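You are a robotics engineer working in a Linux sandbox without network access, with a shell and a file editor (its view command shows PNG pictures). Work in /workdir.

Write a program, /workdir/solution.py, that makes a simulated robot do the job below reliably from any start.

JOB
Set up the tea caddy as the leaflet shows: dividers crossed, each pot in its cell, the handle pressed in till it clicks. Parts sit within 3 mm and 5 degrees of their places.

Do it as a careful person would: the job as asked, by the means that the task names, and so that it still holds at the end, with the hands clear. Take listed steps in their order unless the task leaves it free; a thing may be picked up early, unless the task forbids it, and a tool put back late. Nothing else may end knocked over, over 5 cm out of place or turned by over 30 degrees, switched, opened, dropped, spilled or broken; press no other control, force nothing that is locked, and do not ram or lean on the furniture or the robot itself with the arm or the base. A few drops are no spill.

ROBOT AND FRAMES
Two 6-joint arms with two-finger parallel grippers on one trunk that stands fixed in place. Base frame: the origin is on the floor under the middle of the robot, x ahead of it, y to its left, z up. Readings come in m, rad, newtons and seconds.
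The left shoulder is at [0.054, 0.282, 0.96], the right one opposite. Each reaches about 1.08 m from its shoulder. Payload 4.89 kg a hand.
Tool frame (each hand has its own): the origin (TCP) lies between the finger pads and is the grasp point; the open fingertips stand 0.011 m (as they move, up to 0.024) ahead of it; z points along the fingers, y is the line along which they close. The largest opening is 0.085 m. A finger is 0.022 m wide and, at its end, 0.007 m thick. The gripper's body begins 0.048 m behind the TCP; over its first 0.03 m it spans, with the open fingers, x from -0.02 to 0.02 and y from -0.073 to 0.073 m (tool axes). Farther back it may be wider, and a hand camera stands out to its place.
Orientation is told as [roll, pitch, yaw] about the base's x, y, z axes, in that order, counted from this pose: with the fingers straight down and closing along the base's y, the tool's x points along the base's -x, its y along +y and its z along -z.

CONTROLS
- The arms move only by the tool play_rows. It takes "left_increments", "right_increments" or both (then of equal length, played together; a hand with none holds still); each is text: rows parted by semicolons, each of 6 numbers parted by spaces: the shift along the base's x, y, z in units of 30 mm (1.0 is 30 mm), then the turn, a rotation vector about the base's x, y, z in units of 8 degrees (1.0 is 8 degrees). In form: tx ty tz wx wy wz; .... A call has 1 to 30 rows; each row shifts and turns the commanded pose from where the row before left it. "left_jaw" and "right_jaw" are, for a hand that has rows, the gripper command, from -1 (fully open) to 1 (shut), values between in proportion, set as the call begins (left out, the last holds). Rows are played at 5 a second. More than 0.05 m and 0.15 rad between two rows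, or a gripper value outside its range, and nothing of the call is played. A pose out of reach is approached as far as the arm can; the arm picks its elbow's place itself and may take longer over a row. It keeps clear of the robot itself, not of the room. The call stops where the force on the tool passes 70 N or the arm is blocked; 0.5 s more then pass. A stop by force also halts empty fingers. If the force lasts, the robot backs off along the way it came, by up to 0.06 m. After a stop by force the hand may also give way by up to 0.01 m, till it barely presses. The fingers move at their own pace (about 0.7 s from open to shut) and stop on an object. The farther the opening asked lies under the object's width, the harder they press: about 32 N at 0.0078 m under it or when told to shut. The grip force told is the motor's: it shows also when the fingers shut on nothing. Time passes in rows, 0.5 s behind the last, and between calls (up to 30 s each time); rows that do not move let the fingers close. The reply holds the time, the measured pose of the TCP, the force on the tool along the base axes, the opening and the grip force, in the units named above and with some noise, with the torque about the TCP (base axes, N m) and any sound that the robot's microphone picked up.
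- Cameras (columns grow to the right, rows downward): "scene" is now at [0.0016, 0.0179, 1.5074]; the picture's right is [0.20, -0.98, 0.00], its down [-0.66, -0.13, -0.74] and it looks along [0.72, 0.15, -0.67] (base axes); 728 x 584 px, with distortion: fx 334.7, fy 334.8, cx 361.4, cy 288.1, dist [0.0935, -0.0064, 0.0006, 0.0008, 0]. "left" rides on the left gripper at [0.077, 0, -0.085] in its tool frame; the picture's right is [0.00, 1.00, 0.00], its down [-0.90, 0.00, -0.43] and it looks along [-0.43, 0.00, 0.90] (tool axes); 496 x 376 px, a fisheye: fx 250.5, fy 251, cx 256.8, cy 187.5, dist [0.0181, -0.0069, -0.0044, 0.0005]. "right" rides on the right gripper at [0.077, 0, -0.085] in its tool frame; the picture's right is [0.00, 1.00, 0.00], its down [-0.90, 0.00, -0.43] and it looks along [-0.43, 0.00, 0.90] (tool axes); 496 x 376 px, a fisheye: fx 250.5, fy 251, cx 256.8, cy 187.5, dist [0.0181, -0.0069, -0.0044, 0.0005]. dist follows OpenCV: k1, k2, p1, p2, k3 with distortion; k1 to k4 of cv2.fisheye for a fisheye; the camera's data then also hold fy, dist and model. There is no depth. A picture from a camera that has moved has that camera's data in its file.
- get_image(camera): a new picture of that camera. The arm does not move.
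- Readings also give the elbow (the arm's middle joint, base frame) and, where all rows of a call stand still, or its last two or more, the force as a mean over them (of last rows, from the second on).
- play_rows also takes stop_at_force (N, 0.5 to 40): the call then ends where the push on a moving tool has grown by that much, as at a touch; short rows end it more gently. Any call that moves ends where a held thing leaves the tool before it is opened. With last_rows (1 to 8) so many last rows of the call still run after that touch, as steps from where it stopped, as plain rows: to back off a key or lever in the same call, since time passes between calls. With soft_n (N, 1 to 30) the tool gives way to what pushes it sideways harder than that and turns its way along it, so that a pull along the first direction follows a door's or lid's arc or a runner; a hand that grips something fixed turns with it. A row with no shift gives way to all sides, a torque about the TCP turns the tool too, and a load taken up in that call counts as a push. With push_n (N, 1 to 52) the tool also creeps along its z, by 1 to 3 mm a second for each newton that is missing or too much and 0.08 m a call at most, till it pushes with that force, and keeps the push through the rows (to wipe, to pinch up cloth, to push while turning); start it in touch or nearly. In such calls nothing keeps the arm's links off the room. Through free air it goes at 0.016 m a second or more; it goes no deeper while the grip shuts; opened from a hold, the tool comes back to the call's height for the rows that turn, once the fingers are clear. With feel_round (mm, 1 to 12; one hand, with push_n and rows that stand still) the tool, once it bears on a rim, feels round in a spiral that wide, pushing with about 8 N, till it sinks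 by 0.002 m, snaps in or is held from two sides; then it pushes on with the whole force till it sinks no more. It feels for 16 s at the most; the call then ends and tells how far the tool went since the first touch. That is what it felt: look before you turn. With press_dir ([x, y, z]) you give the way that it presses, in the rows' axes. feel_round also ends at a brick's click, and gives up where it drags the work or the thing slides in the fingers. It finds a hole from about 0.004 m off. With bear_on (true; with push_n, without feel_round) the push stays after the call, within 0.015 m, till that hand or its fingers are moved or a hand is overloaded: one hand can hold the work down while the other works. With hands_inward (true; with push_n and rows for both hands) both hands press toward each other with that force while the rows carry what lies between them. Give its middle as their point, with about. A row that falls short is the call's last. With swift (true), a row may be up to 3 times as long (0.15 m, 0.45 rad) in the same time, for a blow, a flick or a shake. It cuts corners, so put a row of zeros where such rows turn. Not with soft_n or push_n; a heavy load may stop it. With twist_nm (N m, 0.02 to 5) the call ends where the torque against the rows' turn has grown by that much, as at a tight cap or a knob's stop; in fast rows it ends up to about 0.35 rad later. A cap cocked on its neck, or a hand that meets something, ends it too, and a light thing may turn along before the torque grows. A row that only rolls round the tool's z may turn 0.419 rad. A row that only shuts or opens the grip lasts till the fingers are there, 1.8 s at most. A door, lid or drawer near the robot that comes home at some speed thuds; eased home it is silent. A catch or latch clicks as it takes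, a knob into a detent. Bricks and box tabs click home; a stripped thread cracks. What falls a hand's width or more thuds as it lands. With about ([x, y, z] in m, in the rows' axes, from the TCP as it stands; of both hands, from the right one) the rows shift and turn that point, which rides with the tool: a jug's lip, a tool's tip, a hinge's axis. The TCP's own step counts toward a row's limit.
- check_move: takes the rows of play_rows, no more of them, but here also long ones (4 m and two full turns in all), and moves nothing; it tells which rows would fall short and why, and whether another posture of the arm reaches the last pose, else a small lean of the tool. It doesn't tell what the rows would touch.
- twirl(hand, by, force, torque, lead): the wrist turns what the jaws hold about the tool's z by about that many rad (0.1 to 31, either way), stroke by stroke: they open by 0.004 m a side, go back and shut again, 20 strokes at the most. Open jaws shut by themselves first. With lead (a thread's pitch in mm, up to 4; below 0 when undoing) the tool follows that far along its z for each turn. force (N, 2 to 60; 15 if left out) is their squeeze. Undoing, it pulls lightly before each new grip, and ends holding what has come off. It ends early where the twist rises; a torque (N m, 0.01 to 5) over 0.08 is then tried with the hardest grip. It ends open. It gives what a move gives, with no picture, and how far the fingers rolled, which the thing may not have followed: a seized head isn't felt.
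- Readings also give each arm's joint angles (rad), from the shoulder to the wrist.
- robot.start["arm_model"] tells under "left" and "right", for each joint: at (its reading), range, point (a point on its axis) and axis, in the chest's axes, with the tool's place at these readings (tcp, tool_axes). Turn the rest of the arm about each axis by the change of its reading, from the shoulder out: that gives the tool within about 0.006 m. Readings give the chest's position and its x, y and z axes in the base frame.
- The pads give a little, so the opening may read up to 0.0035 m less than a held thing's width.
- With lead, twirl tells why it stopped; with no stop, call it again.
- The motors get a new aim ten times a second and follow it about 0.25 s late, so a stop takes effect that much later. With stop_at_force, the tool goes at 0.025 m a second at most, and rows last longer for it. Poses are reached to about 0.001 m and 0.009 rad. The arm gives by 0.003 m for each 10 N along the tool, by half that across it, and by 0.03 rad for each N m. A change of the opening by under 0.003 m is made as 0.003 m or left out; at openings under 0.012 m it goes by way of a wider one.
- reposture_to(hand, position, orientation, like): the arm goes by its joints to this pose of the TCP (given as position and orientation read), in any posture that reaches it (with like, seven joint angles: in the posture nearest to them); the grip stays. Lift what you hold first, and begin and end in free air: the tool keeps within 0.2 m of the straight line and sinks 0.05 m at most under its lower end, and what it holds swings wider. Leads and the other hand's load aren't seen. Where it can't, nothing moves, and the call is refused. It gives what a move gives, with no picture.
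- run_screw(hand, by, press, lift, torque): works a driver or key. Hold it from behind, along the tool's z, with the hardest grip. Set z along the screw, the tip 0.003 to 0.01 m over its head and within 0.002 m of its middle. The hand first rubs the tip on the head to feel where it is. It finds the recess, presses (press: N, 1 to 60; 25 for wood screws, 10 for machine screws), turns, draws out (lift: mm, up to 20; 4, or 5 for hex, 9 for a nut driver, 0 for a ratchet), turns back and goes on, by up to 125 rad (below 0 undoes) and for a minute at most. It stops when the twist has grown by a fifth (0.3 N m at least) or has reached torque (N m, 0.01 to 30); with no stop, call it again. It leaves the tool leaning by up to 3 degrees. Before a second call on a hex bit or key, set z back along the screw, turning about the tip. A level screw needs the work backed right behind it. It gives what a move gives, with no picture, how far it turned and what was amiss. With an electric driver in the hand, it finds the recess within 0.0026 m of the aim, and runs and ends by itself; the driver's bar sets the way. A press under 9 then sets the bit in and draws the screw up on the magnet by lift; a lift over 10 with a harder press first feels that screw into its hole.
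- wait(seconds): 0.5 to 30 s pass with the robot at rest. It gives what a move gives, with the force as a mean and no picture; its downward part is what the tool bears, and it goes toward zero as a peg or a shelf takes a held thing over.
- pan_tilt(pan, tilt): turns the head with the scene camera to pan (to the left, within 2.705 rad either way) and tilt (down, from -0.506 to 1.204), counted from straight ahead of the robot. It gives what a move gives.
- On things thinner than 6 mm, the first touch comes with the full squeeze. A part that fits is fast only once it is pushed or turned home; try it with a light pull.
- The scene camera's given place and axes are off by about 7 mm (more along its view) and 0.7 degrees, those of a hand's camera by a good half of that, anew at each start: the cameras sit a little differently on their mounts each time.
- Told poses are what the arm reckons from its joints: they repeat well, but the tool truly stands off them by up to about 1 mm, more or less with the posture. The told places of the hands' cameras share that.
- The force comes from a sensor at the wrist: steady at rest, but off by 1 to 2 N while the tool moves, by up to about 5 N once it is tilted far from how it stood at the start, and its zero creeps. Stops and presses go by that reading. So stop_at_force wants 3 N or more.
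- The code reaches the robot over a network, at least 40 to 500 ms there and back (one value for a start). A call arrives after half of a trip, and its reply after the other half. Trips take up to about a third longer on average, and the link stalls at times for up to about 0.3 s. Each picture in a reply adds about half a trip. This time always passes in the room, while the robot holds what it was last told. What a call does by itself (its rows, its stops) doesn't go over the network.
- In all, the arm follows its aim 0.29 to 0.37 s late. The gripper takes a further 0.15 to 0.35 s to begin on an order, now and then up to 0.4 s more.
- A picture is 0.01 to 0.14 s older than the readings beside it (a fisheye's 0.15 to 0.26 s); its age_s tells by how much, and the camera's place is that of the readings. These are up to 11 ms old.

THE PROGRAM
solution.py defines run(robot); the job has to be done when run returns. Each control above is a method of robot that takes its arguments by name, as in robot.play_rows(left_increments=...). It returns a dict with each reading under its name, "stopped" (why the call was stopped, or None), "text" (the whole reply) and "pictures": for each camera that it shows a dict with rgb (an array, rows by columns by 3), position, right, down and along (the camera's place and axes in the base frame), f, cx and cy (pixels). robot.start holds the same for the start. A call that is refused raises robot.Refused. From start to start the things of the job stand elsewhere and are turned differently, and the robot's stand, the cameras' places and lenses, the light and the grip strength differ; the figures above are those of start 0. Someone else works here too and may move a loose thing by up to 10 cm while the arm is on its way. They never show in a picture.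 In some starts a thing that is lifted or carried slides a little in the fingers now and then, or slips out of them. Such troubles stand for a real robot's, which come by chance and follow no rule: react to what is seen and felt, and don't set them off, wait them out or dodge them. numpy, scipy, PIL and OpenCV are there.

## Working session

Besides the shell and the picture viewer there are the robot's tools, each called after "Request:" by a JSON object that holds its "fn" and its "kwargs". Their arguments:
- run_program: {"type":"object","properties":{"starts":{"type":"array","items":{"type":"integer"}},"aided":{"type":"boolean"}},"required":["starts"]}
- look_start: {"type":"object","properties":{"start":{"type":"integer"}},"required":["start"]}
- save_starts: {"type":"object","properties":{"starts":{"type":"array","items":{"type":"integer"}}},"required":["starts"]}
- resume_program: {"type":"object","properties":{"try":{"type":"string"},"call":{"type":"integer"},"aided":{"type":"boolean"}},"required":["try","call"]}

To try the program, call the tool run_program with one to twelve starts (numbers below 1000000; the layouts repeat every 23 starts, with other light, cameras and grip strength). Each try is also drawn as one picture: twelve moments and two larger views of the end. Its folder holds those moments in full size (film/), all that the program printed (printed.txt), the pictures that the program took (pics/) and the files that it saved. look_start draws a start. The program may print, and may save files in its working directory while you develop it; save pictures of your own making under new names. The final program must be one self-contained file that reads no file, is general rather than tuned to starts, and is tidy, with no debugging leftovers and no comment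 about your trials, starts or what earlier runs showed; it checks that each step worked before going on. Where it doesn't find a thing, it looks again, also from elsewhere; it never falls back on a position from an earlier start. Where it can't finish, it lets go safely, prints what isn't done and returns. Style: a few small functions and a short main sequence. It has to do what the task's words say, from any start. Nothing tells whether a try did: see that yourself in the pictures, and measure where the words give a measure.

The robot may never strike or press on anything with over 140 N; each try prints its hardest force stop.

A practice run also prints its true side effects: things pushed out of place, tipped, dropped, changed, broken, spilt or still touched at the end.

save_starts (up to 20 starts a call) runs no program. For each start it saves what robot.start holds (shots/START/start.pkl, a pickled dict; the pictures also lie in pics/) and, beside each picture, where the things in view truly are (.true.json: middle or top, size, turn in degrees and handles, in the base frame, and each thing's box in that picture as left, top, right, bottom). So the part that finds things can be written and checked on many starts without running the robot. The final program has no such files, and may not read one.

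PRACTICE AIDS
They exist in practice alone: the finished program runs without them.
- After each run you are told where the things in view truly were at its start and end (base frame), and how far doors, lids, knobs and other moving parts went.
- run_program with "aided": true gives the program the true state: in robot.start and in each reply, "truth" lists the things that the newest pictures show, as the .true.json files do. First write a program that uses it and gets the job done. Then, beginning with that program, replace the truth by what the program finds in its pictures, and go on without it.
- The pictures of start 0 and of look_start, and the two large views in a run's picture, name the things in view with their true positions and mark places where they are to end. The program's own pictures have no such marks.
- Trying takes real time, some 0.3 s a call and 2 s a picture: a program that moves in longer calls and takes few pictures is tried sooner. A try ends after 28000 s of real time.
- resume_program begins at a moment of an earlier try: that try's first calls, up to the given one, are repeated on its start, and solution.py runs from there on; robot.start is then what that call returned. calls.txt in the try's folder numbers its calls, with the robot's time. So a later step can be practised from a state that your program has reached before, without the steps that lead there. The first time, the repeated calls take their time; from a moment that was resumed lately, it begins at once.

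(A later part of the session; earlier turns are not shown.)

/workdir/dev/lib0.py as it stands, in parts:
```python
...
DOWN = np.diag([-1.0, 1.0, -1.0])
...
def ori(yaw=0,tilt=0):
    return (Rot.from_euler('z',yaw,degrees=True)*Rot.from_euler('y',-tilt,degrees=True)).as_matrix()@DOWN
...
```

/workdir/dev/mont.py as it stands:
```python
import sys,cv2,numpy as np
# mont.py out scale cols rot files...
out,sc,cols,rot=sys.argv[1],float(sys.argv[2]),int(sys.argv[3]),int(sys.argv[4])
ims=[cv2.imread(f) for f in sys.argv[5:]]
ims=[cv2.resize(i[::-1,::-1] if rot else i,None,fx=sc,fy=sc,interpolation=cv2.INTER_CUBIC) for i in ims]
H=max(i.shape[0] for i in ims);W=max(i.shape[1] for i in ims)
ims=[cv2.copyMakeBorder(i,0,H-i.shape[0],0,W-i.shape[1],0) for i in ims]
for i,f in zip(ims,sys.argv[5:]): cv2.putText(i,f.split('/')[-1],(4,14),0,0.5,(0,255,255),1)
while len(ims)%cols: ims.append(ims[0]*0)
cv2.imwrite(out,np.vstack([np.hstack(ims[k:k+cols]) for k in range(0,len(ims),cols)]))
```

View /workdir/view/a.png

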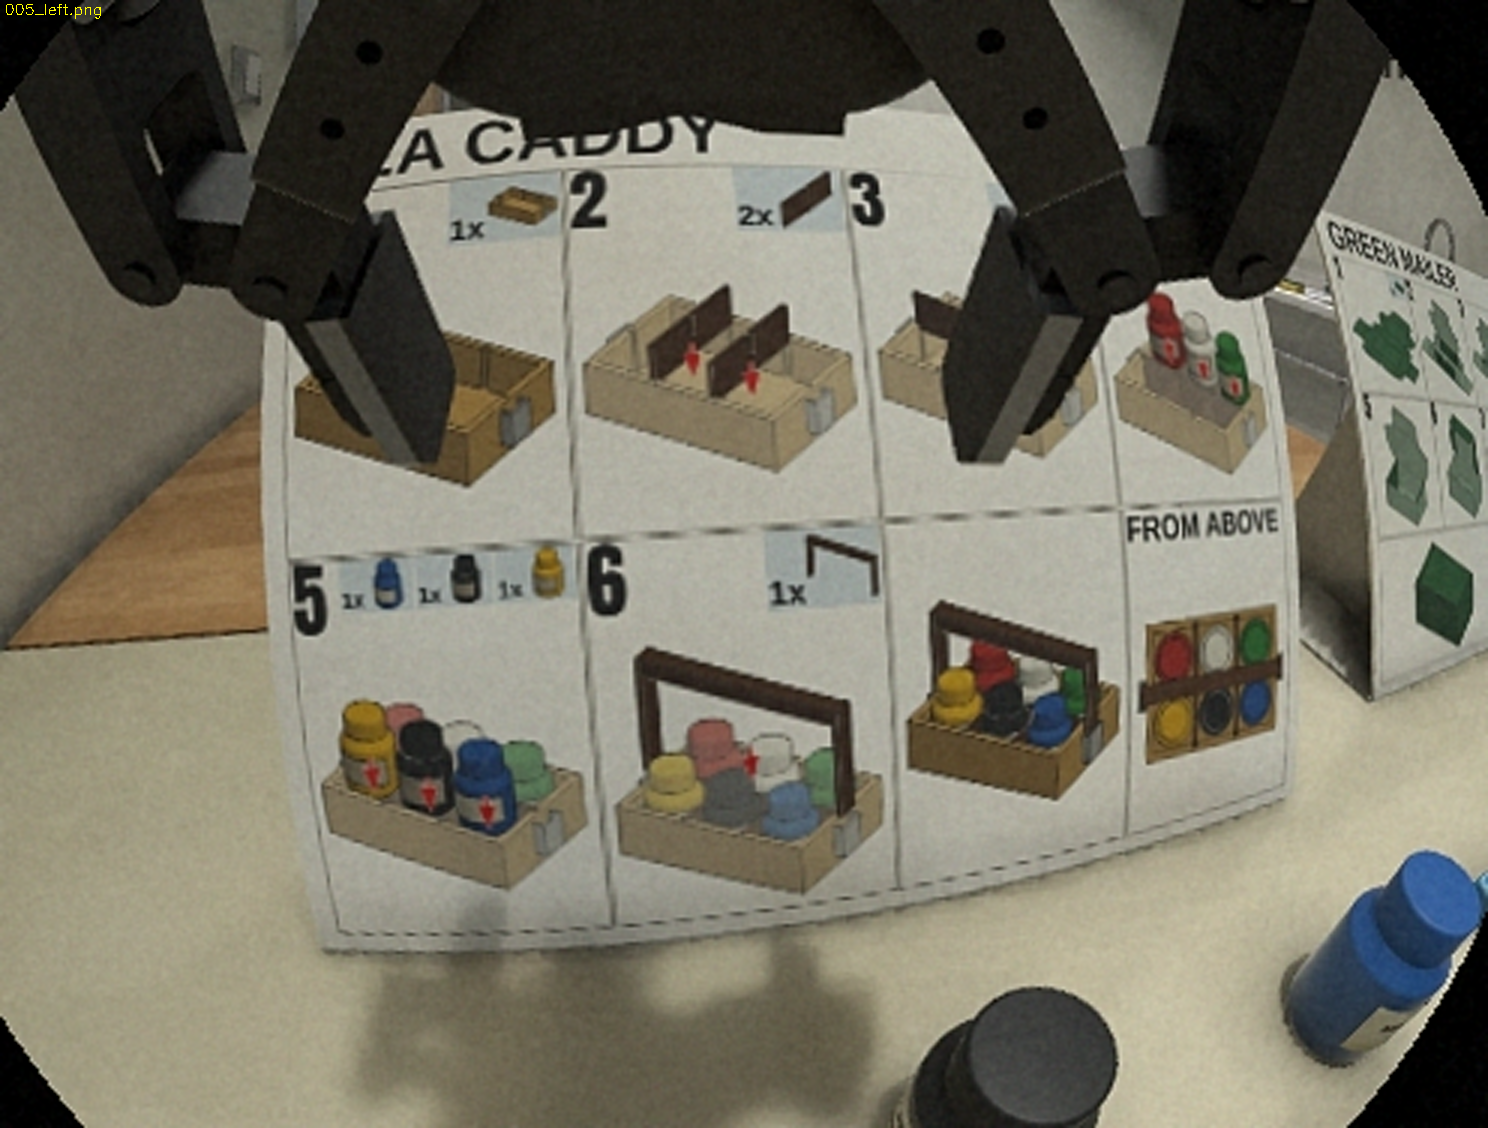

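View /workdir/view/b.png

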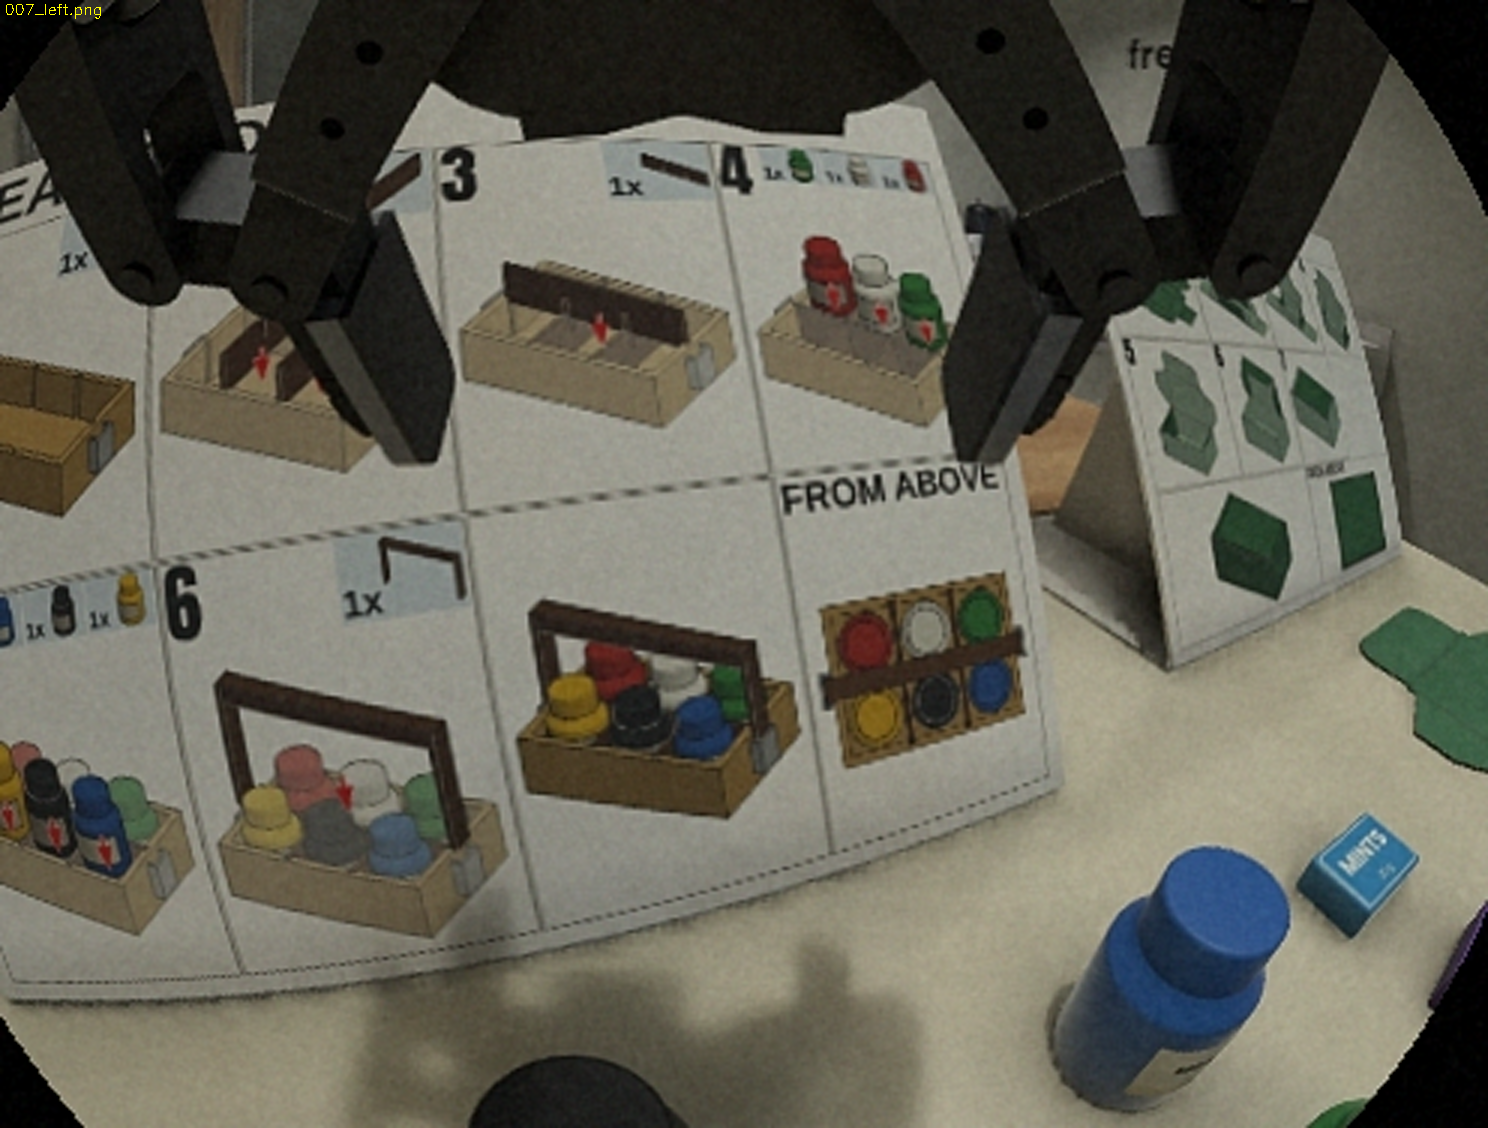

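```bash
cd /workdir; P=runs/004_start3/pics; python3 dev/mont.py view/a.png 2.6 1 1 $P/012_left.png;  python3 dev/mont.py view/b.png 1.6 2 1 $P/009_left.png $P/015_left.png $P/018_left.png $P/002_left.png; python3 - <<'E'
import pickle
p=pickle.load(open('/workdir/runs/004_start3/pics.pkl','rb'))
print(p[4][1].keys()); 
for t in p[4][1]['truth']: print(t)
E
```

```text
dict_keys(['stopped', 'text', 'taken', 'truth', 'pictures'])
{'name': 'tea caddy', 'centre': [0.821, 0.096, 0.766], 'size': [0.209, 0.129, 0.052], 'yaw': -87.0, 'tilt': 0, 'foot_top_z': [0.74, 0.792]}
{'name': 'short divider', 'centre': [0.791, 0.3, 0.769], 'size': [0.119, 0.005, 0.042], 'yaw': -1.0, 'tilt': 0, 'foot_top_z': [0.748, 0.79]}
{'name': 'short divider', 'centre': [0.79, 0.265, 0.769], 'size': [0.119, 0.005, 0.042], 'yaw': -1.0, 'tilt': 0, 'foot_top_z': [0.748, 0.79]}
{'name': 'long divider', 'centre': [0.791, 0.335, 0.769], 'size': [0.178, 0.005, 0.042], 'yaw': -1.0, 'tilt': 0, 'foot_top_z': [0.748, 0.79]}
{'name': 'tea pot', 'centre': [0.701, 0.058, 0.777], 'size': [0.05, 0.05, 0.074], 'yaw': -10.0, 'tilt': 0, 'foot_top_z': [0.74, 0.814]}
{'name': 'sugar pot', 'centre': [0.692, -0.028, 0.777], 'size': [0.05, 0.05, 0.074], 'yaw': -78.0, 'tilt': 0, 'foot_top_z': [0.74, 0.814]}
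{'name': 'cardamom pot', 'centre': [0.868, -0.105, 0.777], 'size': [0.05, 0.05, 0.074], 'yaw': -112.0, 'tilt': 0, 'foot_top_z': [0.74, 0.814]}
{'name': 'ginger pot', 'centre': [0.779, -0.095, 0.777], 'size': [0.05, 0.05, 0.074], 'yaw': 91.0, 'tilt': 0, 'foot_top_z': [0.74, 0.814]}
{'name': 'coffee pot', 'centre': [0.969, 0.043, 0.777], 'size': [0.05, 0.05, 0.074], 'yaw': 173.0, 'tilt': 0, 'foot_top_z': [0.74, 0.814]}
{'name': 'milk powder pot', 'centre': [0.953, -0.114, 0.777], 'size': [0.05, 0.05, 0.074], 'yaw': -76.0, 'tilt': 0, 'foot_top_z': [0.74, 0.814]}
{'name': 'caddy handle', 'centre': [0.792, 0.375, 0.804], 'size': [0.202, 0.02, 0.112], 'yaw': -1.0, 'tilt': 0, 'foot_top_z': [0.748, 0.86]}
{'name': 'divider rack', 'centre': [0.791, 0.324, 0.75], 'size': [0.14, 0.216, 0.02], 'yaw': -91.0, 'tilt': 0, 'foot_top_z': [0.74, 0.76]}
{'name': 'leaflet', 'centre': [1.158, 0.032, 0.873], 'size': [0.42, 0.193, 0.265], 'yaw': -92.0, 'tilt': 0, 'foot_top_z': [0.74, 1.005]}
{'name': 'cocoa carton', 'centre': [0.783, -0.251, 0.75], 'size': [0.06, 0.04, 0.02], 'yaw': -95.0, 'tilt': 0, 'foot_top_z': [0.74, 0.76]}
{'name': 'toffee carton', 'centre': [0.861, -0.255, 0.75], 'size': [0.055, 0.036, 0.02], 'yaw': -87.0, 'tilt': 0, 'foot_top_z': [0.74, 0.76]}
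{'name': 'mint tin', 'centre': [0.939, -0.251, 0.749], 'size': [0.054, 0.036, 0.018], 'yaw': -93.0, 'tilt': 0, 'foot_top_z': [0.74, 0.758]}
```

View /workdir/view/a.png

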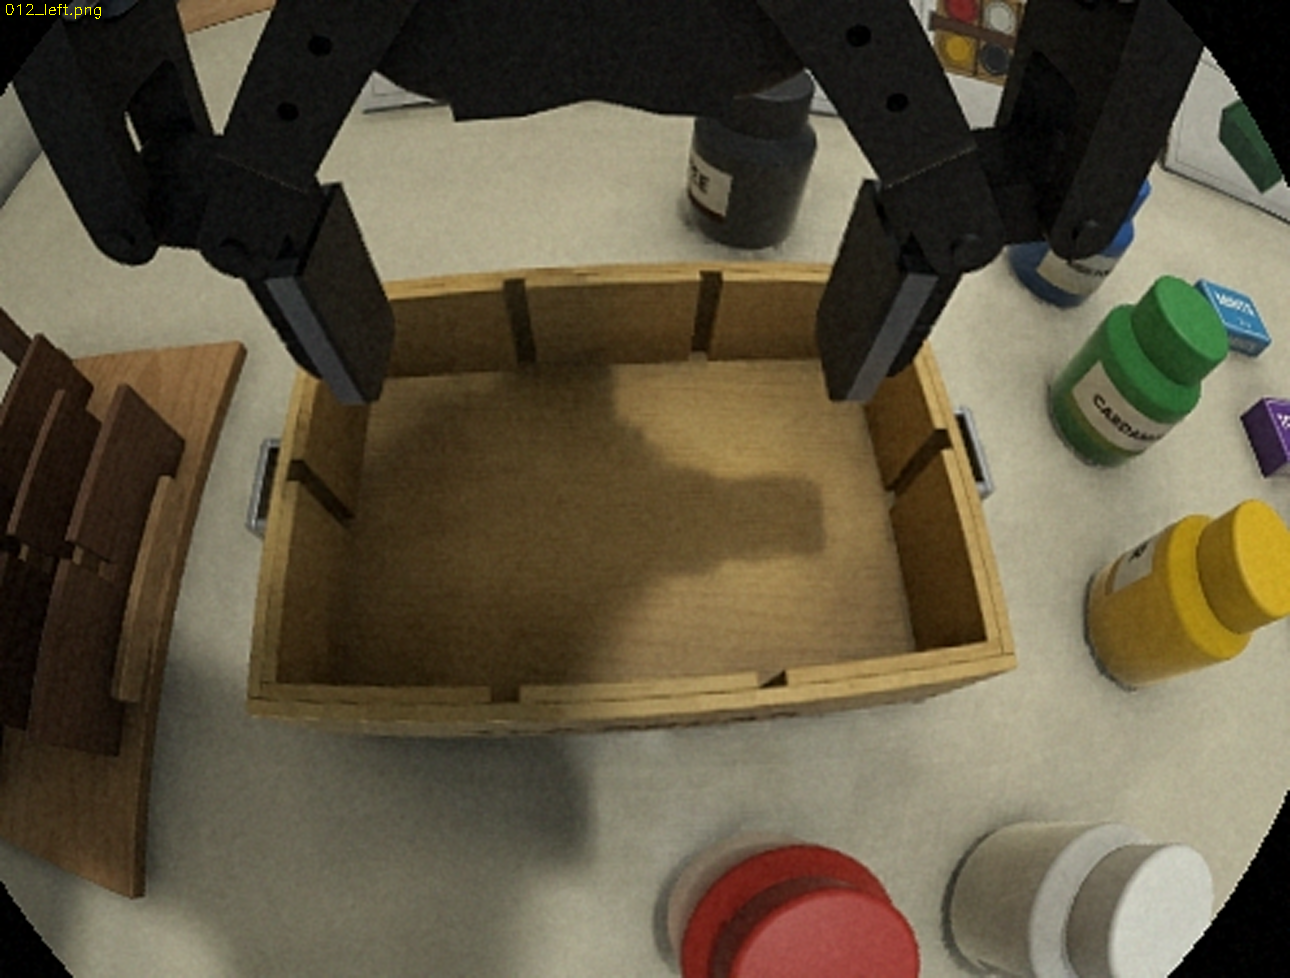

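View /workdir/view/b.png

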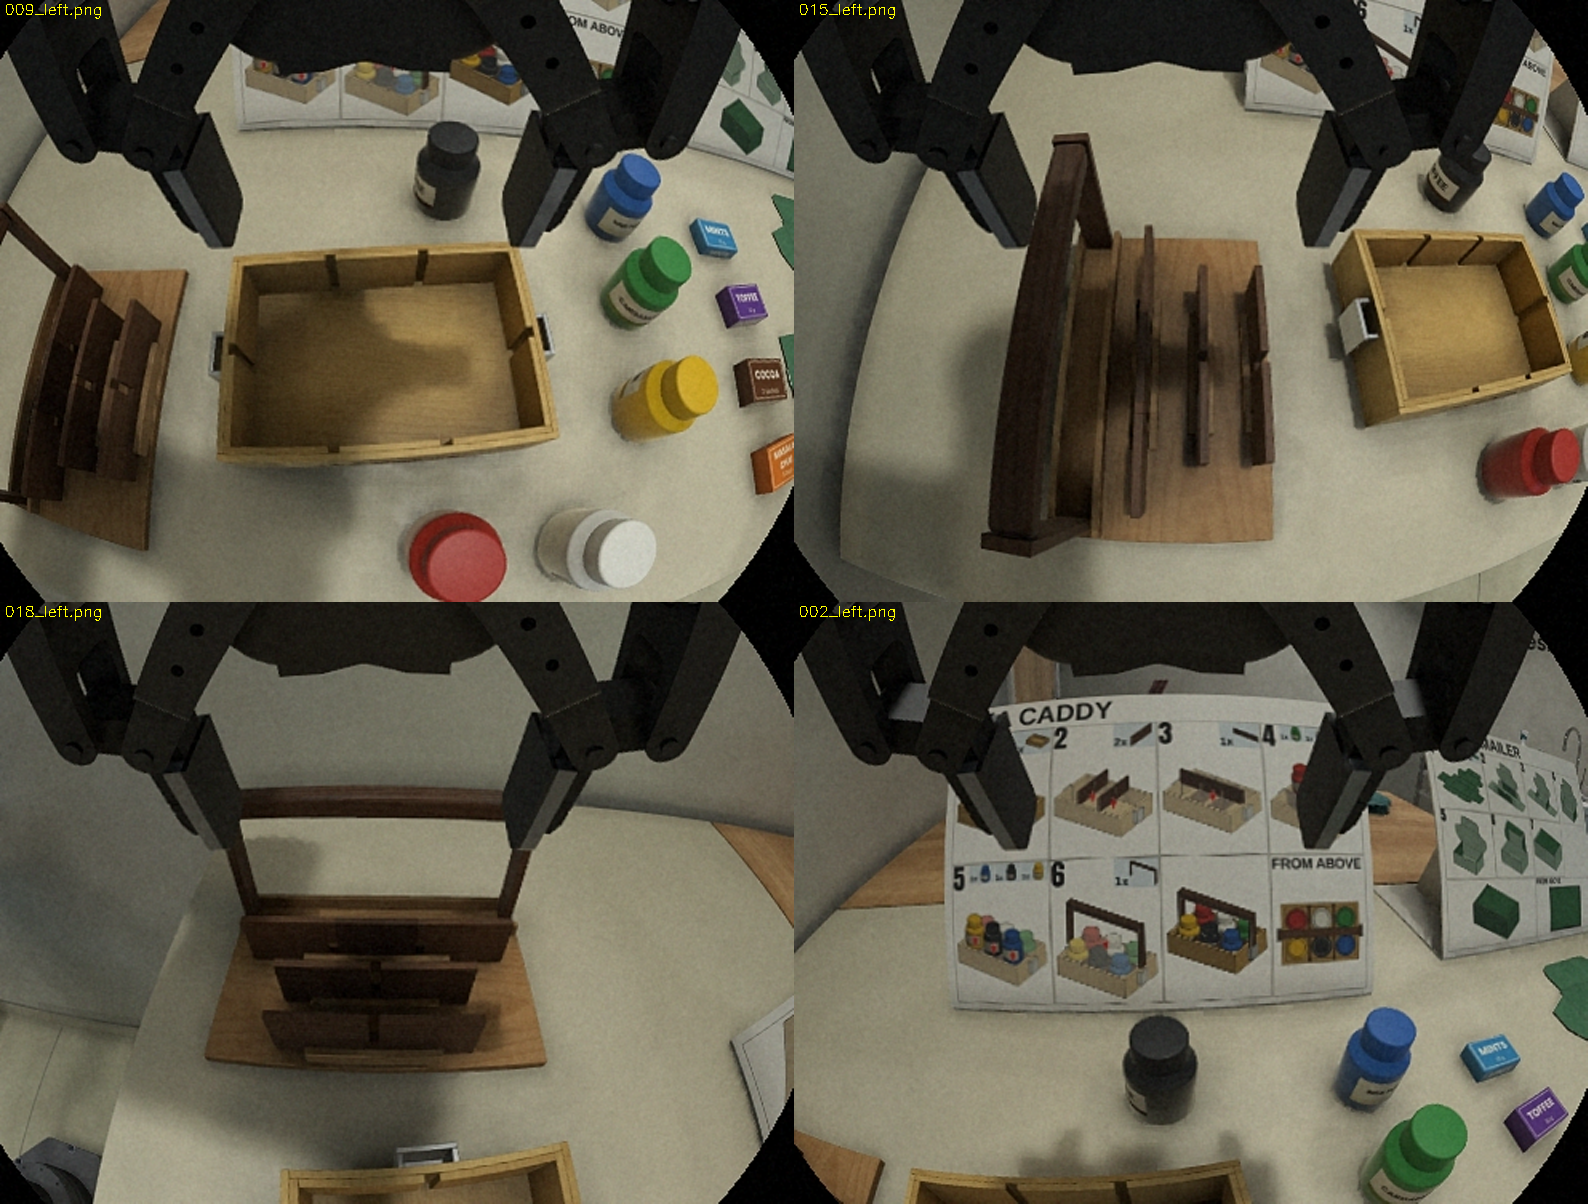

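```bash
cd /workdir; cat > dev/lib1.py <<'E'
class C:
    """tracks the commanded pose"""
    def __init__(s,robot):
        s.r=robot; s.last=robot.start; s.cmd={h:s.pose(h) for h in('left','right')}; s.pics=[]
    def pose(s,h):
        return np.array(s.last[h+'_position']),Rot.from_euler('xyz',s.last[h+'_orientation']).as_matrix()@DOWN
    def err(s,h):
        p,R=s.pose(h); p0,R0=s.cmd[h]
        return 'err mm %s mrad %s'%(np.round((p-p0)*1e3,1),np.round(Rot.from_matrix(R@R0.T).as_rotvec()*1e3,1))
    def go(s,h,p=None,R=None,jaw=None,step=0.04,rest=2,**kw):
        p0,R0=s.cmd[h]
        if R is None:R=R0
        if p is None:p=p0
        d=np.asarray(p)-p0; w=Rot.from_matrix(R@R0.T).as_rotvec()
        n=int(max(1,np.ceil(np.linalg.norm(d)/step),np.ceil(np.linalg.norm(w)/0.13)))
        rows=[' '.join('%.5f'%v for v in np.r_[d/n/0.03,np.degrees(w)/n/8])]*n+['0 0 0 0 0 0']*rest
        while rows:
            a={h+'_increments':';'.join(rows[:30])}
            if jaw is not None:a[h+'_jaw']=jaw
            s.last=s.r.play_rows(**a,**kw); rows=rows[30:]
        s.cmd[h]=(np.asarray(p,float),R)
        L=s.last
        print('t%.1f'%L['time_s'],h,np.round(p,4),s.err(h),'F',L[h+'_ft_force'],'w',L[h+'_width'],L[h+'_grasp_force'],L['stopped'],[ (k,v) for k,v in L.items() if not k.startswith(('left_','right_','chest','head','left joints','right joints')) and k not in('text','time_s','stopped','truth','pictures')])
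        return s.last
    def cam_at(s,h,c,R,**kw):
        return s.go(h,np.asarray(c)-R@[0.077,0,-0.085],R,**kw)
    def snap(s,h,tag=''):
        r=s.r.get_image(camera=h); s.pics.append(dict(tag=tag,hand=h,pic=r['pictures'][h],read={k:v for k,v in s.last.items() if k not in('text','pictures')},truth=r.get('truth')))
E
cat dev/lib0.py dev/lib1.py > solution.py; cat >> solution.py <<'E'

import pickle
def run(robot):
    b=C(robot); L='left'
    c=np.array([0.821,0.096,0.0])
    b.go(L,c+[0,0,0.95],ori(0,0))
    for i in range(3): b.go(L)
    b.snap(L,'caddy')
    for z,yaws in((0.86,(0,45,90,135)),(0.90,(90,0,-45,-90,-135))):
        for y in yaws:
            b.go(L,c+[0,0,z],ori(y,0)); b.snap(L,'caddy')
    b.go(L,c+[0,0,0.90],ori(-60,0))
    b.go(L,c+[0,0,0.88],ori(0,20)); b.snap(L,'caddy')
    b.go(L,c+[0.03,0,0.88],ori(0,-20)); b.snap(L,'caddy')
    b.go(L,c+[0.0,0.1,0.84],ori(0,0)); b.snap(L,'caddy')
    b.go(L,c+[0.0,0.0,0.87],ori(0,0))
    b.go(L,c+[0.0,-0.06,0.84],ori(-90,0)); b.snap(L,'caddy')
    b.go(L,c+[0.0,0.0,0.9],ori(0,0))
    print('small steps')
    for d in([0.0005,0,0],[0.0005,0,0],[0,0.0005,0],[0,0.0005,0],[0,0,0.0005],[-0.0005,0,0],[0,-0.001,0]):
        b.go(L,b.cmd[L][0]+d,rest=0)
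    for y in(0.2,0.4,0.6,0.3,0):
        b.go(L,R=ori(y,0),rest=0)
    for j in(-0.5,0,0.5,0.8,1,-1):
        b.go(L,jaw=j,rest=5); b.snap(L,'jaw')
    r=np.array([0.791,0.324,0])
    b.go(L,r+[0,0,0.93],ori(0,0)); b.snap(L,'rack')
    for p,y,t in(([0,-0.059,0.90],0,0),([0,0.051,0.91],0,0),([0,0.03,0.91],45,0),([0,0.0,0.91],90,0),([0,-0.03,0.90],90,30),([0,0,0.93],0,0),([0,0.03,0.92],-45,0),([0,0.03,0.92],-90,0),([0,0.05,0.91],-90,30),([-0.12,0.03,0.93],0,30),([-0.14,0.05,0.87],0,30),([-0.14,0.05,1.0],0,0)):
        b.go(L,r+p,ori(y,t)); b.snap(L,'rack')
    # the left gripper seen from the right hand
    b.go(L,[0.6,0.12,1.0],ori(0,0),jaw=0.75,rest=5)
    b.go('right',[0.6,-0.25,1.0],ori(0,0))
    b.go('right',[0.6,-0.12,1.05],ori(90,60)); b.snap('right','grip')
    b.go(L,[0.6,0.12,1.0],ori(-90,0)); b.snap('right','grip')
    pickle.dump(b.pics,open('pics.pkl','wb'))
E
```

```text
(no output)
```

Request:
{"fn": "run_program", "kwargs": {"starts": [3]}}

```text
start 3: the program ran to its end; ended at 124 s after 90 calls; force stops 0; side effects: none; picture: runs/005_start3/film.png
truly, at the start (base frame, m): tea caddy middle [0.821, 0.096, 0.766], turned -87.0 degrees; short divider middle [0.791, 0.3, 0.769], turned -1.0 degrees; short divider middle [0.79, 0.265, 0.769], turned -1.0 degrees; long divider middle [0.791, 0.335, 0.769], turned -1.0 degrees; tea pot middle [0.701, 0.058, 0.777], turned -10.0 degrees; sugar pot middle [0.692, -0.028, 0.777], turned -78.0 degrees; cardamom pot middle [0.868, -0.105, 0.777], turned -112.0 degrees; ginger pot middle [0.779, -0.095, 0.777], turned 91.0 degrees; coffee pot middle [0.969, 0.043, 0.777], turned 173.0 degrees; milk powder pot middle [0.953, -0.114, 0.777], turned -76.0 degrees; caddy handle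 middle [0.792, 0.375, 0.804], turned -1.0 degrees; divider rack middle [0.791, 0.324, 0.75], turned -91.0 degrees
truly, at the end (base frame, m): tea caddy middle [0.821, 0.096, 0.766], turned -87.0 degrees; short divider middle [0.791, 0.3, 0.769], turned -1.0 degrees; short divider middle [0.79, 0.265, 0.769], turned -1.0 degrees; long divider middle [0.791, 0.335, 0.769], turned -1.0 degrees; tea pot middle [0.701, 0.058, 0.777], turned -10.0 degrees; sugar pot middle [0.692, -0.028, 0.777], turned -78.0 degrees; cardamom pot middle [0.868, -0.105, 0.777], turned -112.0 degrees; ginger pot middle [0.779, -0.095, 0.777], turned 91.0 degrees; coffee pot middle [0.969, 0.043, 0.777], turned 173.0 degrees; milk powder pot middle [0.953, -0.114, 0.777], turned -76.0 degrees; caddy handle middle [0.792, 0.375, 0.804], turned -1.0 degrees; chai carton middle [0.705, -0.255, 0.751], turned -86.0 degrees; cocoa carton middle [0.783, -0.251, 0.75], turned -95.0 degrees; divider rack middle [0.791, 0.324, 0.75], turned -91.0 degrees; toffee carton middle [0.861, -0.255, 0.75], turned -87.0 degrees; green mailer left inner wall middle [0.782, -0.349, 0.741], turned to -0.0 degrees (shut 90.0, open 0.0)
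truly, parts that move: green mailer left front ear turns from 90 (shut) to 0 (open) degrees: -0 at the start, -0 to -0 on the way, -0 at the end; green mailer left inner wall turns from 90 (shut) to 0 (open) degrees: -0 at the start, -0 to -0 on the way, -0 at the end; green mailer left wall top turns from 90 (shut) to 0 (open) degrees: -0 at the start, -0 to -0 on the way, -0 at the end
-0.2, -0.1] w 0.0853 0.1 None []
t81.8 left [0.791 0.265 0.9  ] err mm [-5.6  0.7  0.1] mrad [   2.1 -103.     2.1] F [0.1, -0.1, 0.2] w 0.0853 0.1 None []
t83.6 left [0.791 0.375 0.91 ] err mm [-5.6  0.8 -0.7] mrad [   2.1 -103.     2.1] F [0.5, -0.4, 0.2] w 0.0853 0.0 None []
t86.3 left [0.791 0.354 0.91 ] err mm [-5.2  0.5 -0.6] mrad [ 71.5 -74.2   1.5] F [-0.1, 0.3, -0.4] w 0.0853 0.1 None []
t88.9 left [0.791 0.324 0.91 ] err mm [-5.6  1.  -0.5] mrad [103.   -4.1  -2. ] F [0.6, 0.7, -0.1] w 0.0853 0.1 None []
t91.2 left [0.791 0.294 0.9  ] err mm [-5.1  0.1  0.1] mrad [104.4  -3.7   6.5] F [0.7, 1.4, -0.5] w 0.0853 0.0 None []
t95.1 left [0.791 0.324 0.93 ] err mm [-5.6  0.7 -0.2] mrad [   0. -103.    0.] F [-0.3, -0.8, -0.2] w 0.0853 0.1 None []
t97.7 left [0.791 0.354 0.92 ] err mm [-5.3  0.3 -0.6] mrad [-70.7 -75.    1.6] F [-0.1, -0.6, 0.3] w 0.0853 0.0 None []
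t100.4 left [0.791 0.354 0.92 ] err mm [-5.4  0.6 -0.6] mrad [-103.    -2.1    1.9] F [-0.2, -0.3, 0.5] w 0.0853 0.0 None []
t101.9 left [0.791 0.374 0.91 ] err mm [ -5.6 -14.8   5.7] mrad [200.6  -2.1  -2.4] F [-1.0, -1.1, 0.5] w 0.0853 0.2 stopped in row 4 (left hand): the arm was blocked (forearm on something outside); the commanded pose is now the measured one [('the left forearm leant on something, up to 25 N', ''), ('stops so far', 1), ('stopped in row 4 (left hand)', 'the arm was blocked (forearm on something outside); the commanded pose is now the measured one')]
t105.7 left [0.671 0.354 0.93 ] err mm [ -5.6 -12.7   5.6] mrad [  1.8 200.6   0.8] F [0.3, 0.0, -0.4] w 0.0853 0.1 None [('the left forearm leant on something, up to 17 N', ''), ('stops so far', 1)]
t107.4 left [0.651 0.374 0.87 ] err mm [ -5.2 -12.6   5.4] mrad [  1.8 200.6   0.8] F [0.1, -0.6, -0.2] w 0.0853 0.1 None [('stops so far', 1)]
t109.6 left [0.651 0.374 1.   ] err mm [ -5.4 -12.7   5.4] mrad [ -2.  199.    0.2] F [-0.3, 0.2, -0.2] w 0.0853 0.0 None [('stops so far', 1)]
t112.9 left [0.6  0.12 1.  ] err mm [ -5.5 -12.5   5.5] mrad [ -2.8 199.   -1.7] F [0.1, 0.7, -0.2] w 0.0099 0.0 None [('stops so far', 1)]
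t116.0 right [ 0.6  -0.25  1.  ] err mm [-0.4  0.3 -0.3] mrad [ 2. -2.  0.] F [0.0, 0.3, 0.3] w 0.0853 0.1 None [('stops so far', 1)]
t120.1 right [ 0.6  -0.12  1.05] err mm [-0.2  0.  -0.8] mrad [ 3.8 -1.5 -2.4] F [1.8, 0.6, 4.4] w 0.0853 0.1 None [('stops so far', 1)]
t124.0 left [0.6  0.12 1.  ] err mm [ -5.2 -12.7   5.2] mrad [202.   -4.3  -3.6] F [0.1, 0.7, -0.5] w 0.0099 0.1 None [('stops so far', 1)]
```

```bash
cd /workdir; cat runs/005_start3/printed.txt
```

```text
t3.1 left [0.821 0.096 0.95 ] err mm [-0.3  0.1 -0.2] mrad [-1.  0. -1.] F [-0.1, 0.0, 0.8] w 0.0853 0.0 None []
t4.4 left [0.821 0.096 0.95 ] err mm [-0.3  0.2 -0.1] mrad [-1.  0. -1.] F [0.1, 0.0, 0.9] w 0.0853 0.1 None []
t5.7 left [0.821 0.096 0.95 ] err mm [-0.3  0.2 -0.1] mrad [-1.  0. -1.] F [0.1, 0.2, 0.8] w 0.0853 0.1 None []
t7.0 left [0.821 0.096 0.95 ] err mm [-0.3  0.2 -0.1] mrad [-1.  0. -1.] F [0.1, 0.3, 0.7] w 0.0853 0.0 None []
t8.9 left [0.821 0.096 0.86 ] err mm [-0.2  0.2  0.3] mrad [-1.  0. -1.] F [0.2, -0.7, 0.5] w 0.0853 0.0 None []
t11.5 left [0.821 0.096 0.86 ] err mm [-0.2  0.2  0.5] mrad [0.  0.  1.6] F [0.2, 0.3, 0.3] w 0.0853 0.0 None []
t14.2 left [0.821 0.096 0.86 ] err mm [-0.2  0.2 -0.1] mrad [ 0.   2.  -1.8] F [0.2, -0.7, 0.2] w 0.0853 0.1 None []
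t17.0 left [0.821 0.096 0.86 ] err mm [-0.2  0.3  0. ] mrad [-1.4  1.4  1.8] F [0.3, 0.0, 0.2] w 0.0853 0.2 None []
t19.6 left [0.821 0.096 0.9  ] err mm [-0.3  0.1 -0.2] mrad [-2.  -0.   2.2] F [-0.4, -0.1, -0.7] w 0.0853 0.1 None []
t23.4 left [0.821 0.096 0.9  ] err mm [-0.1  0.3  0.1] mrad [-2. -0.  2.] F [-0.6, 0.5, -0.4] w 0.0853 0.0 None []
t26.1 left [0.821 0.096 0.9  ] err mm [0.  0.3 0.3] mrad [-1.4  1.4  0.4] F [-0.4, -0.3, -0.5] w 0.0853 0.2 None []
t28.8 left [0.821 0.096 0.9  ] err mm [ 0.1  0.3 -0.2] mrad [-2.   2.  -2.2] F [0.2, 0.3, -0.1] w 0.0853 0.0 None []
t31.4 left [0.821 0.096 0.9  ] err mm [0.1 0.3 0. ] mrad [-0.   2.8  0.2] F [0.4, -0.6, -0.4] w 0.0853 0.1 None []
t34.9 left [0.821 0.096 0.9  ] err mm [0.5 0.3 0.4] mrad [-1.7 -1.  -1.8] F [0.9, 0.1, -0.1] w 0.0853 0.0 None []
t37.8 left [0.821 0.096 0.88 ] err mm [ 0.  -0.1  0.4] mrad [1.9 2.1 2.7] F [0.2, -0.2, -0.5] w 0.0853 0.0 None []
t40.0 left [0.851 0.096 0.88 ] err mm [-5.2  0.7 -0.2] mrad [   2.  -103.1    1.4] F [0.1, 1.0, 0.8] w 0.0853 0.0 None [('left hand out of reach, approached as far as the arm can', 'row 6 (row 6: joint 3 at its end (1 is at the shoulder); short by 0.005 m and 0.105 rad)')]
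t42.1 left [0.821 0.196 0.84 ] err mm [-5.2  0.7  0.3] mrad [ 1.00e-01 -1.05e+02  2.00e+00] F [0.2, -0.2, -0.3] w 0.0853 0.1 None []
t44.0 left [0.821 0.096 0.87 ] err mm [-5.3  0.5 -0.3] mrad [ 1.00e-01 -1.05e+02  2.00e+00] F [0.0, 0.6, 0.1] w 0.0853 0.0 None []
t47.7 left [0.821 0.036 0.84 ] err mm [-5.   0.5 -0.3] mrad [-105.    -4.3    6. ] F [0.4, 0.1, -0.2] w 0.0853 0.0 None []
t51.5 left [0.821 0.096 0.9  ] err mm [-5.1  0.3 -0.2] mrad [   2.1 -103.     2.1] F [-0.1, 0.3, -0.1] w 0.0853 0.1 None []
small steps
t52.4 left [0.8215 0.096  0.9   ] err mm [-5.6  0.3 -0.2] mrad [   2.1 -103.     2.1] F [-0.3, 0.0, -0.1] w 0.0853 0.1 None []
t53.4 left [0.822 0.096 0.9  ] err mm [-6.1  0.3 -0.2] mrad [   2.1 -103.     2.1] F [-0.4, -0.1, -0.1] w 0.0853 0.0 None []
t54.3 left [0.822  0.0965 0.9   ] err mm [-5.   1.1 -0.1] mrad [   2.1 -103.     2.1] F [-0.2, -0.1, 0.1] w 0.0853 0.2 None []
t55.2 left [0.822 0.097 0.9  ] err mm [-5.   0.5 -0.1] mrad [   2.1 -103.     2.1] F [0.0, -0.3, 0.1] w 0.0853 0.0 None []
t56.1 left [0.822  0.097  0.9005] err mm [-5.   0.5 -0.5] mrad [   2.1 -103.     2.1] F [-0.1, -0.3, 0.2] w 0.0853 0.0 None []
t57.0 left [0.8215 0.097  0.9005] err mm [-5.4 -0.1 -0.5] mrad [   2.1 -103.     2.1] F [0.2, -0.3, 0.2] w 0.0853 0.0 None []
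t57.9 left [0.8215 0.096  0.9005] err mm [-5.3  0.2 -0.5] mrad [   2.1 -103.     2.1] F [0.5, -0.2, 0.3] w 0.0853 0.0 None []
t58.8 left [0.8215 0.096  0.9005] err mm [-5.3  0.2 -0.5] mrad [   2.3 -103.    -1.4] F [0.3, -0.4, 0.1] w 0.0853 0.1 None []
t59.8 left [0.8215 0.096  0.9005] err mm [-5.3  0.1 -0.4] mrad [   2.9 -103.     4.1] F [0.4, -0.3, 0.4] w 0.0853 0.0 None []
t60.7 left [0.8215 0.096  0.9005] err mm [-5.3  0.2 -0.5] mrad [   3.1 -103.     0.6] F [0.6, -0.4, 0.4] w 0.0853 0.2 None []
t61.6 left [0.8215 0.096  0.9005] err mm [-5.3  0.2 -0.4] mrad [   2.8 -103.     5.9] F [0.4, -0.2, 0.3] w 0.0853 0.0 None []
t62.5 left [0.8215 0.096  0.9005] err mm [-5.2  0.2 -0.4] mrad [ 2.00e+00 -1.03e+02  1.00e-01] F [0.3, 0.0, -0.2] w 0.0853 0.2 None []
t64.8 left [0.8215 0.096  0.9005] err mm [-5.2  0.2 -0.4] mrad [ 2.00e+00 -1.03e+02  1.00e-01] F [0.6, -0.2, -0.2] w 0.0644 0.0 None []
t67.3 left [0.8215 0.096  0.9005] err mm [-5.2  0.2 -0.4] mrad [ 2.00e+00 -1.03e+02  1.00e-01] F [0.5, 0.1, -0.1] w 0.0423 0.1 None []
t70.0 left [0.8215 0.096  0.9005] err mm [-5.2  0.2 -0.4] mrad [ 2.00e+00 -1.03e+02  1.00e-01] F [0.5, -0.1, -0.2] w 0.0212 0.1 None []
t72.4 left [0.8215 0.096  0.9005] err mm [-5.2  0.2 -0.4] mrad [ 2.00e+00 -1.03e+02  1.00e-01] F [0.3, -0.2, -0.1] w 0.0087 0.0 None []
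t74.9 left [0.8215 0.096  0.9005] err mm [-5.2  0.2 -0.4] mrad [ 2.00e+00 -1.03e+02  1.00e-01] F [0.5, 0.1, -0.2] w 0.0 29.8 None []
t77.7 left [0.8215 0.096  0.9005] err mm [-5.2  0.2 -0.4] mrad [ 2.00e+00 -1.03e+02  1.00e-01] F [0.5, 0.2, -0.4] w 0.0853 0.1 None []
t80.2 left [0.791 0.324 0.93 ] err mm [-5.9  0.6 -0.1] mrad [ 1.00e-01 -1.03e+02  2.00e+00] F [-0.2, -0.2, -0.1] w 0.0853 0.1 None []
t81.8 left [0.791 0.265 0.9  ] err mm [-5.6  0.7  0.1] mrad [   2.1 -103.     2.1] F [0.1, -0.1, 0.2] w 0.0853 0.1 None []
t83.6 left [0.791 0.375 0.91 ] err mm [-5.6  0.8 -0.7] mrad [   2.1 -103.     2.1] F [0.5, -0.4, 0.2] w 0.0853 0.0 None []
t86.3 left [0.791 0.354 0.91 ] err mm [-5.2  0.5 -0.6] mrad [ 71.5 -74.2   1.5] F [-0.1, 0.3, -0.4] w 0.0853 0.1 None []
t88.9 left [0.791 0.324 0.91 ] err mm [-5.6  1.  -0.5] mrad [103.   -4.1  -2. ] F [0.6, 0.7, -0.1] w 0.0853 0.1 None []
t91.2 left [0.791 0.294 0.9  ] err mm [-5.1  0.1  0.1] mrad [104.4  -3.7   6.5] F [0.7, 1.4, -0.5] w 0.0853 0.0 None []
t95.1 left [0.791 0.324 0.93 ] err mm [-5.6  0.7 -0.2] mrad [   0. -103.    0.] F [-0.3, -0.8, -0.2] w 0.0853 0.1 None []
t97.7 left [0.791 0.354 0.92 ] err mm [-5.3  0.3 -0.6] mrad [-70.7 -75.    1.6] F [-0.1, -0.6, 0.3] w 0.0853 0.0 None []
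t100.4 left [0.791 0.354 0.92 ] err mm [-5.4  0.6 -0.6] mrad [-103.    -2.1    1.9] F [-0.2, -0.3, 0.5] w 0.0853 0.0 None []
t101.9 left [0.791 0.374 0.91 ] err mm [ -5.6 -14.8   5.7] mrad [200.6  -2.1  -2.4] F [-1.0, -1.1, 0.5] w 0.0853 0.2 stopped in row 4 (left hand): the arm was blocked (forearm on something outside); the commanded pose is now the measured one [('the left forearm leant on something, up to 25 N', ''), ('stops so far', 1), ('stopped in row 4 (left hand)', 'the arm was blocked (forearm on something outside); the commanded pose is now the measured one')]
t105.7 left [0.671 0.354 0.93 ] err mm [ -5.6 -12.7   5.6] mrad [  1.8 200.6   0.8] F [0.3, 0.0, -0.4] w 0.0853 0.1 None [('the left forearm leant on something, up to 17 N', ''), ('stops so far', 1)]
t107.4 left [0.651 0.374 0.87 ] err mm [ -5.2 -12.6   5.4] mrad [  1.8 200.6   0.8] F [0.1, -0.6, -0.2] w 0.0853 0.1 None [('stops so far', 1)]
t109.6 left [0.651 0.374 1.   ] err mm [ -5.4 -12.7   5.4] mrad [ -2.  199.    0.2] F [-0.3, 0.2, -0.2] w 0.0853 0.0 None [('stops so far', 1)]
t112.9 left [0.6  0.12 1.  ] err mm [ -5.5 -12.5   5.5] mrad [ -2.8 199.   -1.7] F [0.1, 0.7, -0.2] w 0.0099 0.0 None [('stops so far', 1)]
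t116.0 right [ 0.6  -0.25  1.  ] err mm [-0.4  0.3 -0.3] mrad [ 2. -2.  0.] F [0.0, 0.3, 0.3] w 0.0853 0.1 None [('stops so far', 1)]
t120.1 right [ 0.6  -0.12  1.05] err mm [-0.2  0.  -0.8] mrad [ 3.8 -1.5 -2.4] F [1.8, 0.6, 4.4] w 0.0853 0.1 None [('stops so far', 1)]
t124.0 left [0.6  0.12 1.  ] err mm [ -5.2 -12.7   5.2] mrad [202.   -4.3  -3.6] F [0.1, 0.7, -0.5] w 0.0099 0.1 None [('stops so far', 1)]
```

```bash
cd /workdir; ls runs/005_start3/film; cat > dev/load.py <<'E'
import pickle,cv2,numpy as np
def load(run): return pickle.load(open(f'/workdir/runs/{run}/pics.pkl','rb'))
def sheet(ims,cols,out,sc=1.0,rot=True,labels=None):
    ims=[np.ascontiguousarray(cv2.resize(np.ascontiguousarray(i[::-1,::-1] if rot else i),None,fx=sc,fy=sc,interpolation=cv2.INTER_CUBIC)) for i in ims]
    H=max(i.shape[0] for i in ims);W=max(i.shape[1] for i in ims)
    ims=[cv2.copyMakeBorder(i,0,H-i.shape[0],0,W-i.shape[1],0) for i in ims]
    for k,i in enumerate(ims): cv2.putText(i,str(labels[k] if labels else k),(4,14),0,0.5,(255,255,0),1)
    while len(ims)%cols: ims.append(ims[0]*0)
    cv2.imwrite('/workdir/view/'+out,np.vstack([np.hstack(ims[k:k+cols]) for k in range(0,len(ims),cols)])[...,::-1])
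E
cd dev; python3 - <<'E'
from load import *
P=load('005_start3')
print([(i,p['tag']) for i,p in enumerate(P)])
sheet([p['pic']['rgb'] for p in P[20:32]],3,'a.png',1.0,labels=list(range(20,32)))
sheet([p['pic']['rgb'] for p in P[32:]+P[17:20]],3,'b.png',1.0,labels=[32,33,34,17,18,19])
E
```

```text
00_0s.png
01_12s.png
02_23s.png
03_35s.png
04_48s.png
05_59s.png
06_65s.png
07_78s.png
08_89s.png
09_100s.png
10_113s.png
11_124s.png
[(0, 'caddy'), (1, 'caddy'), (2, 'caddy'), (3, 'caddy'), (4, 'caddy'), (5, 'caddy'), (6, 'caddy'), (7, 'caddy'), (8, 'caddy'), (9, 'caddy'), (10, 'caddy'), (11, 'caddy'), (12, 'caddy'), (13, 'caddy'), (14, 'jaw'), (15, 'jaw'), (16, 'jaw'), (17, 'jaw'), (18, 'jaw'), (19, 'jaw'), (20, 'rack'), (21, 'rack'), (22, 'rack'), (23, 'rack'), (24, 'rack'), (25, 'rack'), (26, 'rack'), (27, 'rack'), (28, 'rack'), (29, 'rack'), (30, 'rack'), (31, 'rack'), (32, 'rack'), (33, 'grip'), (34, 'grip')]
```

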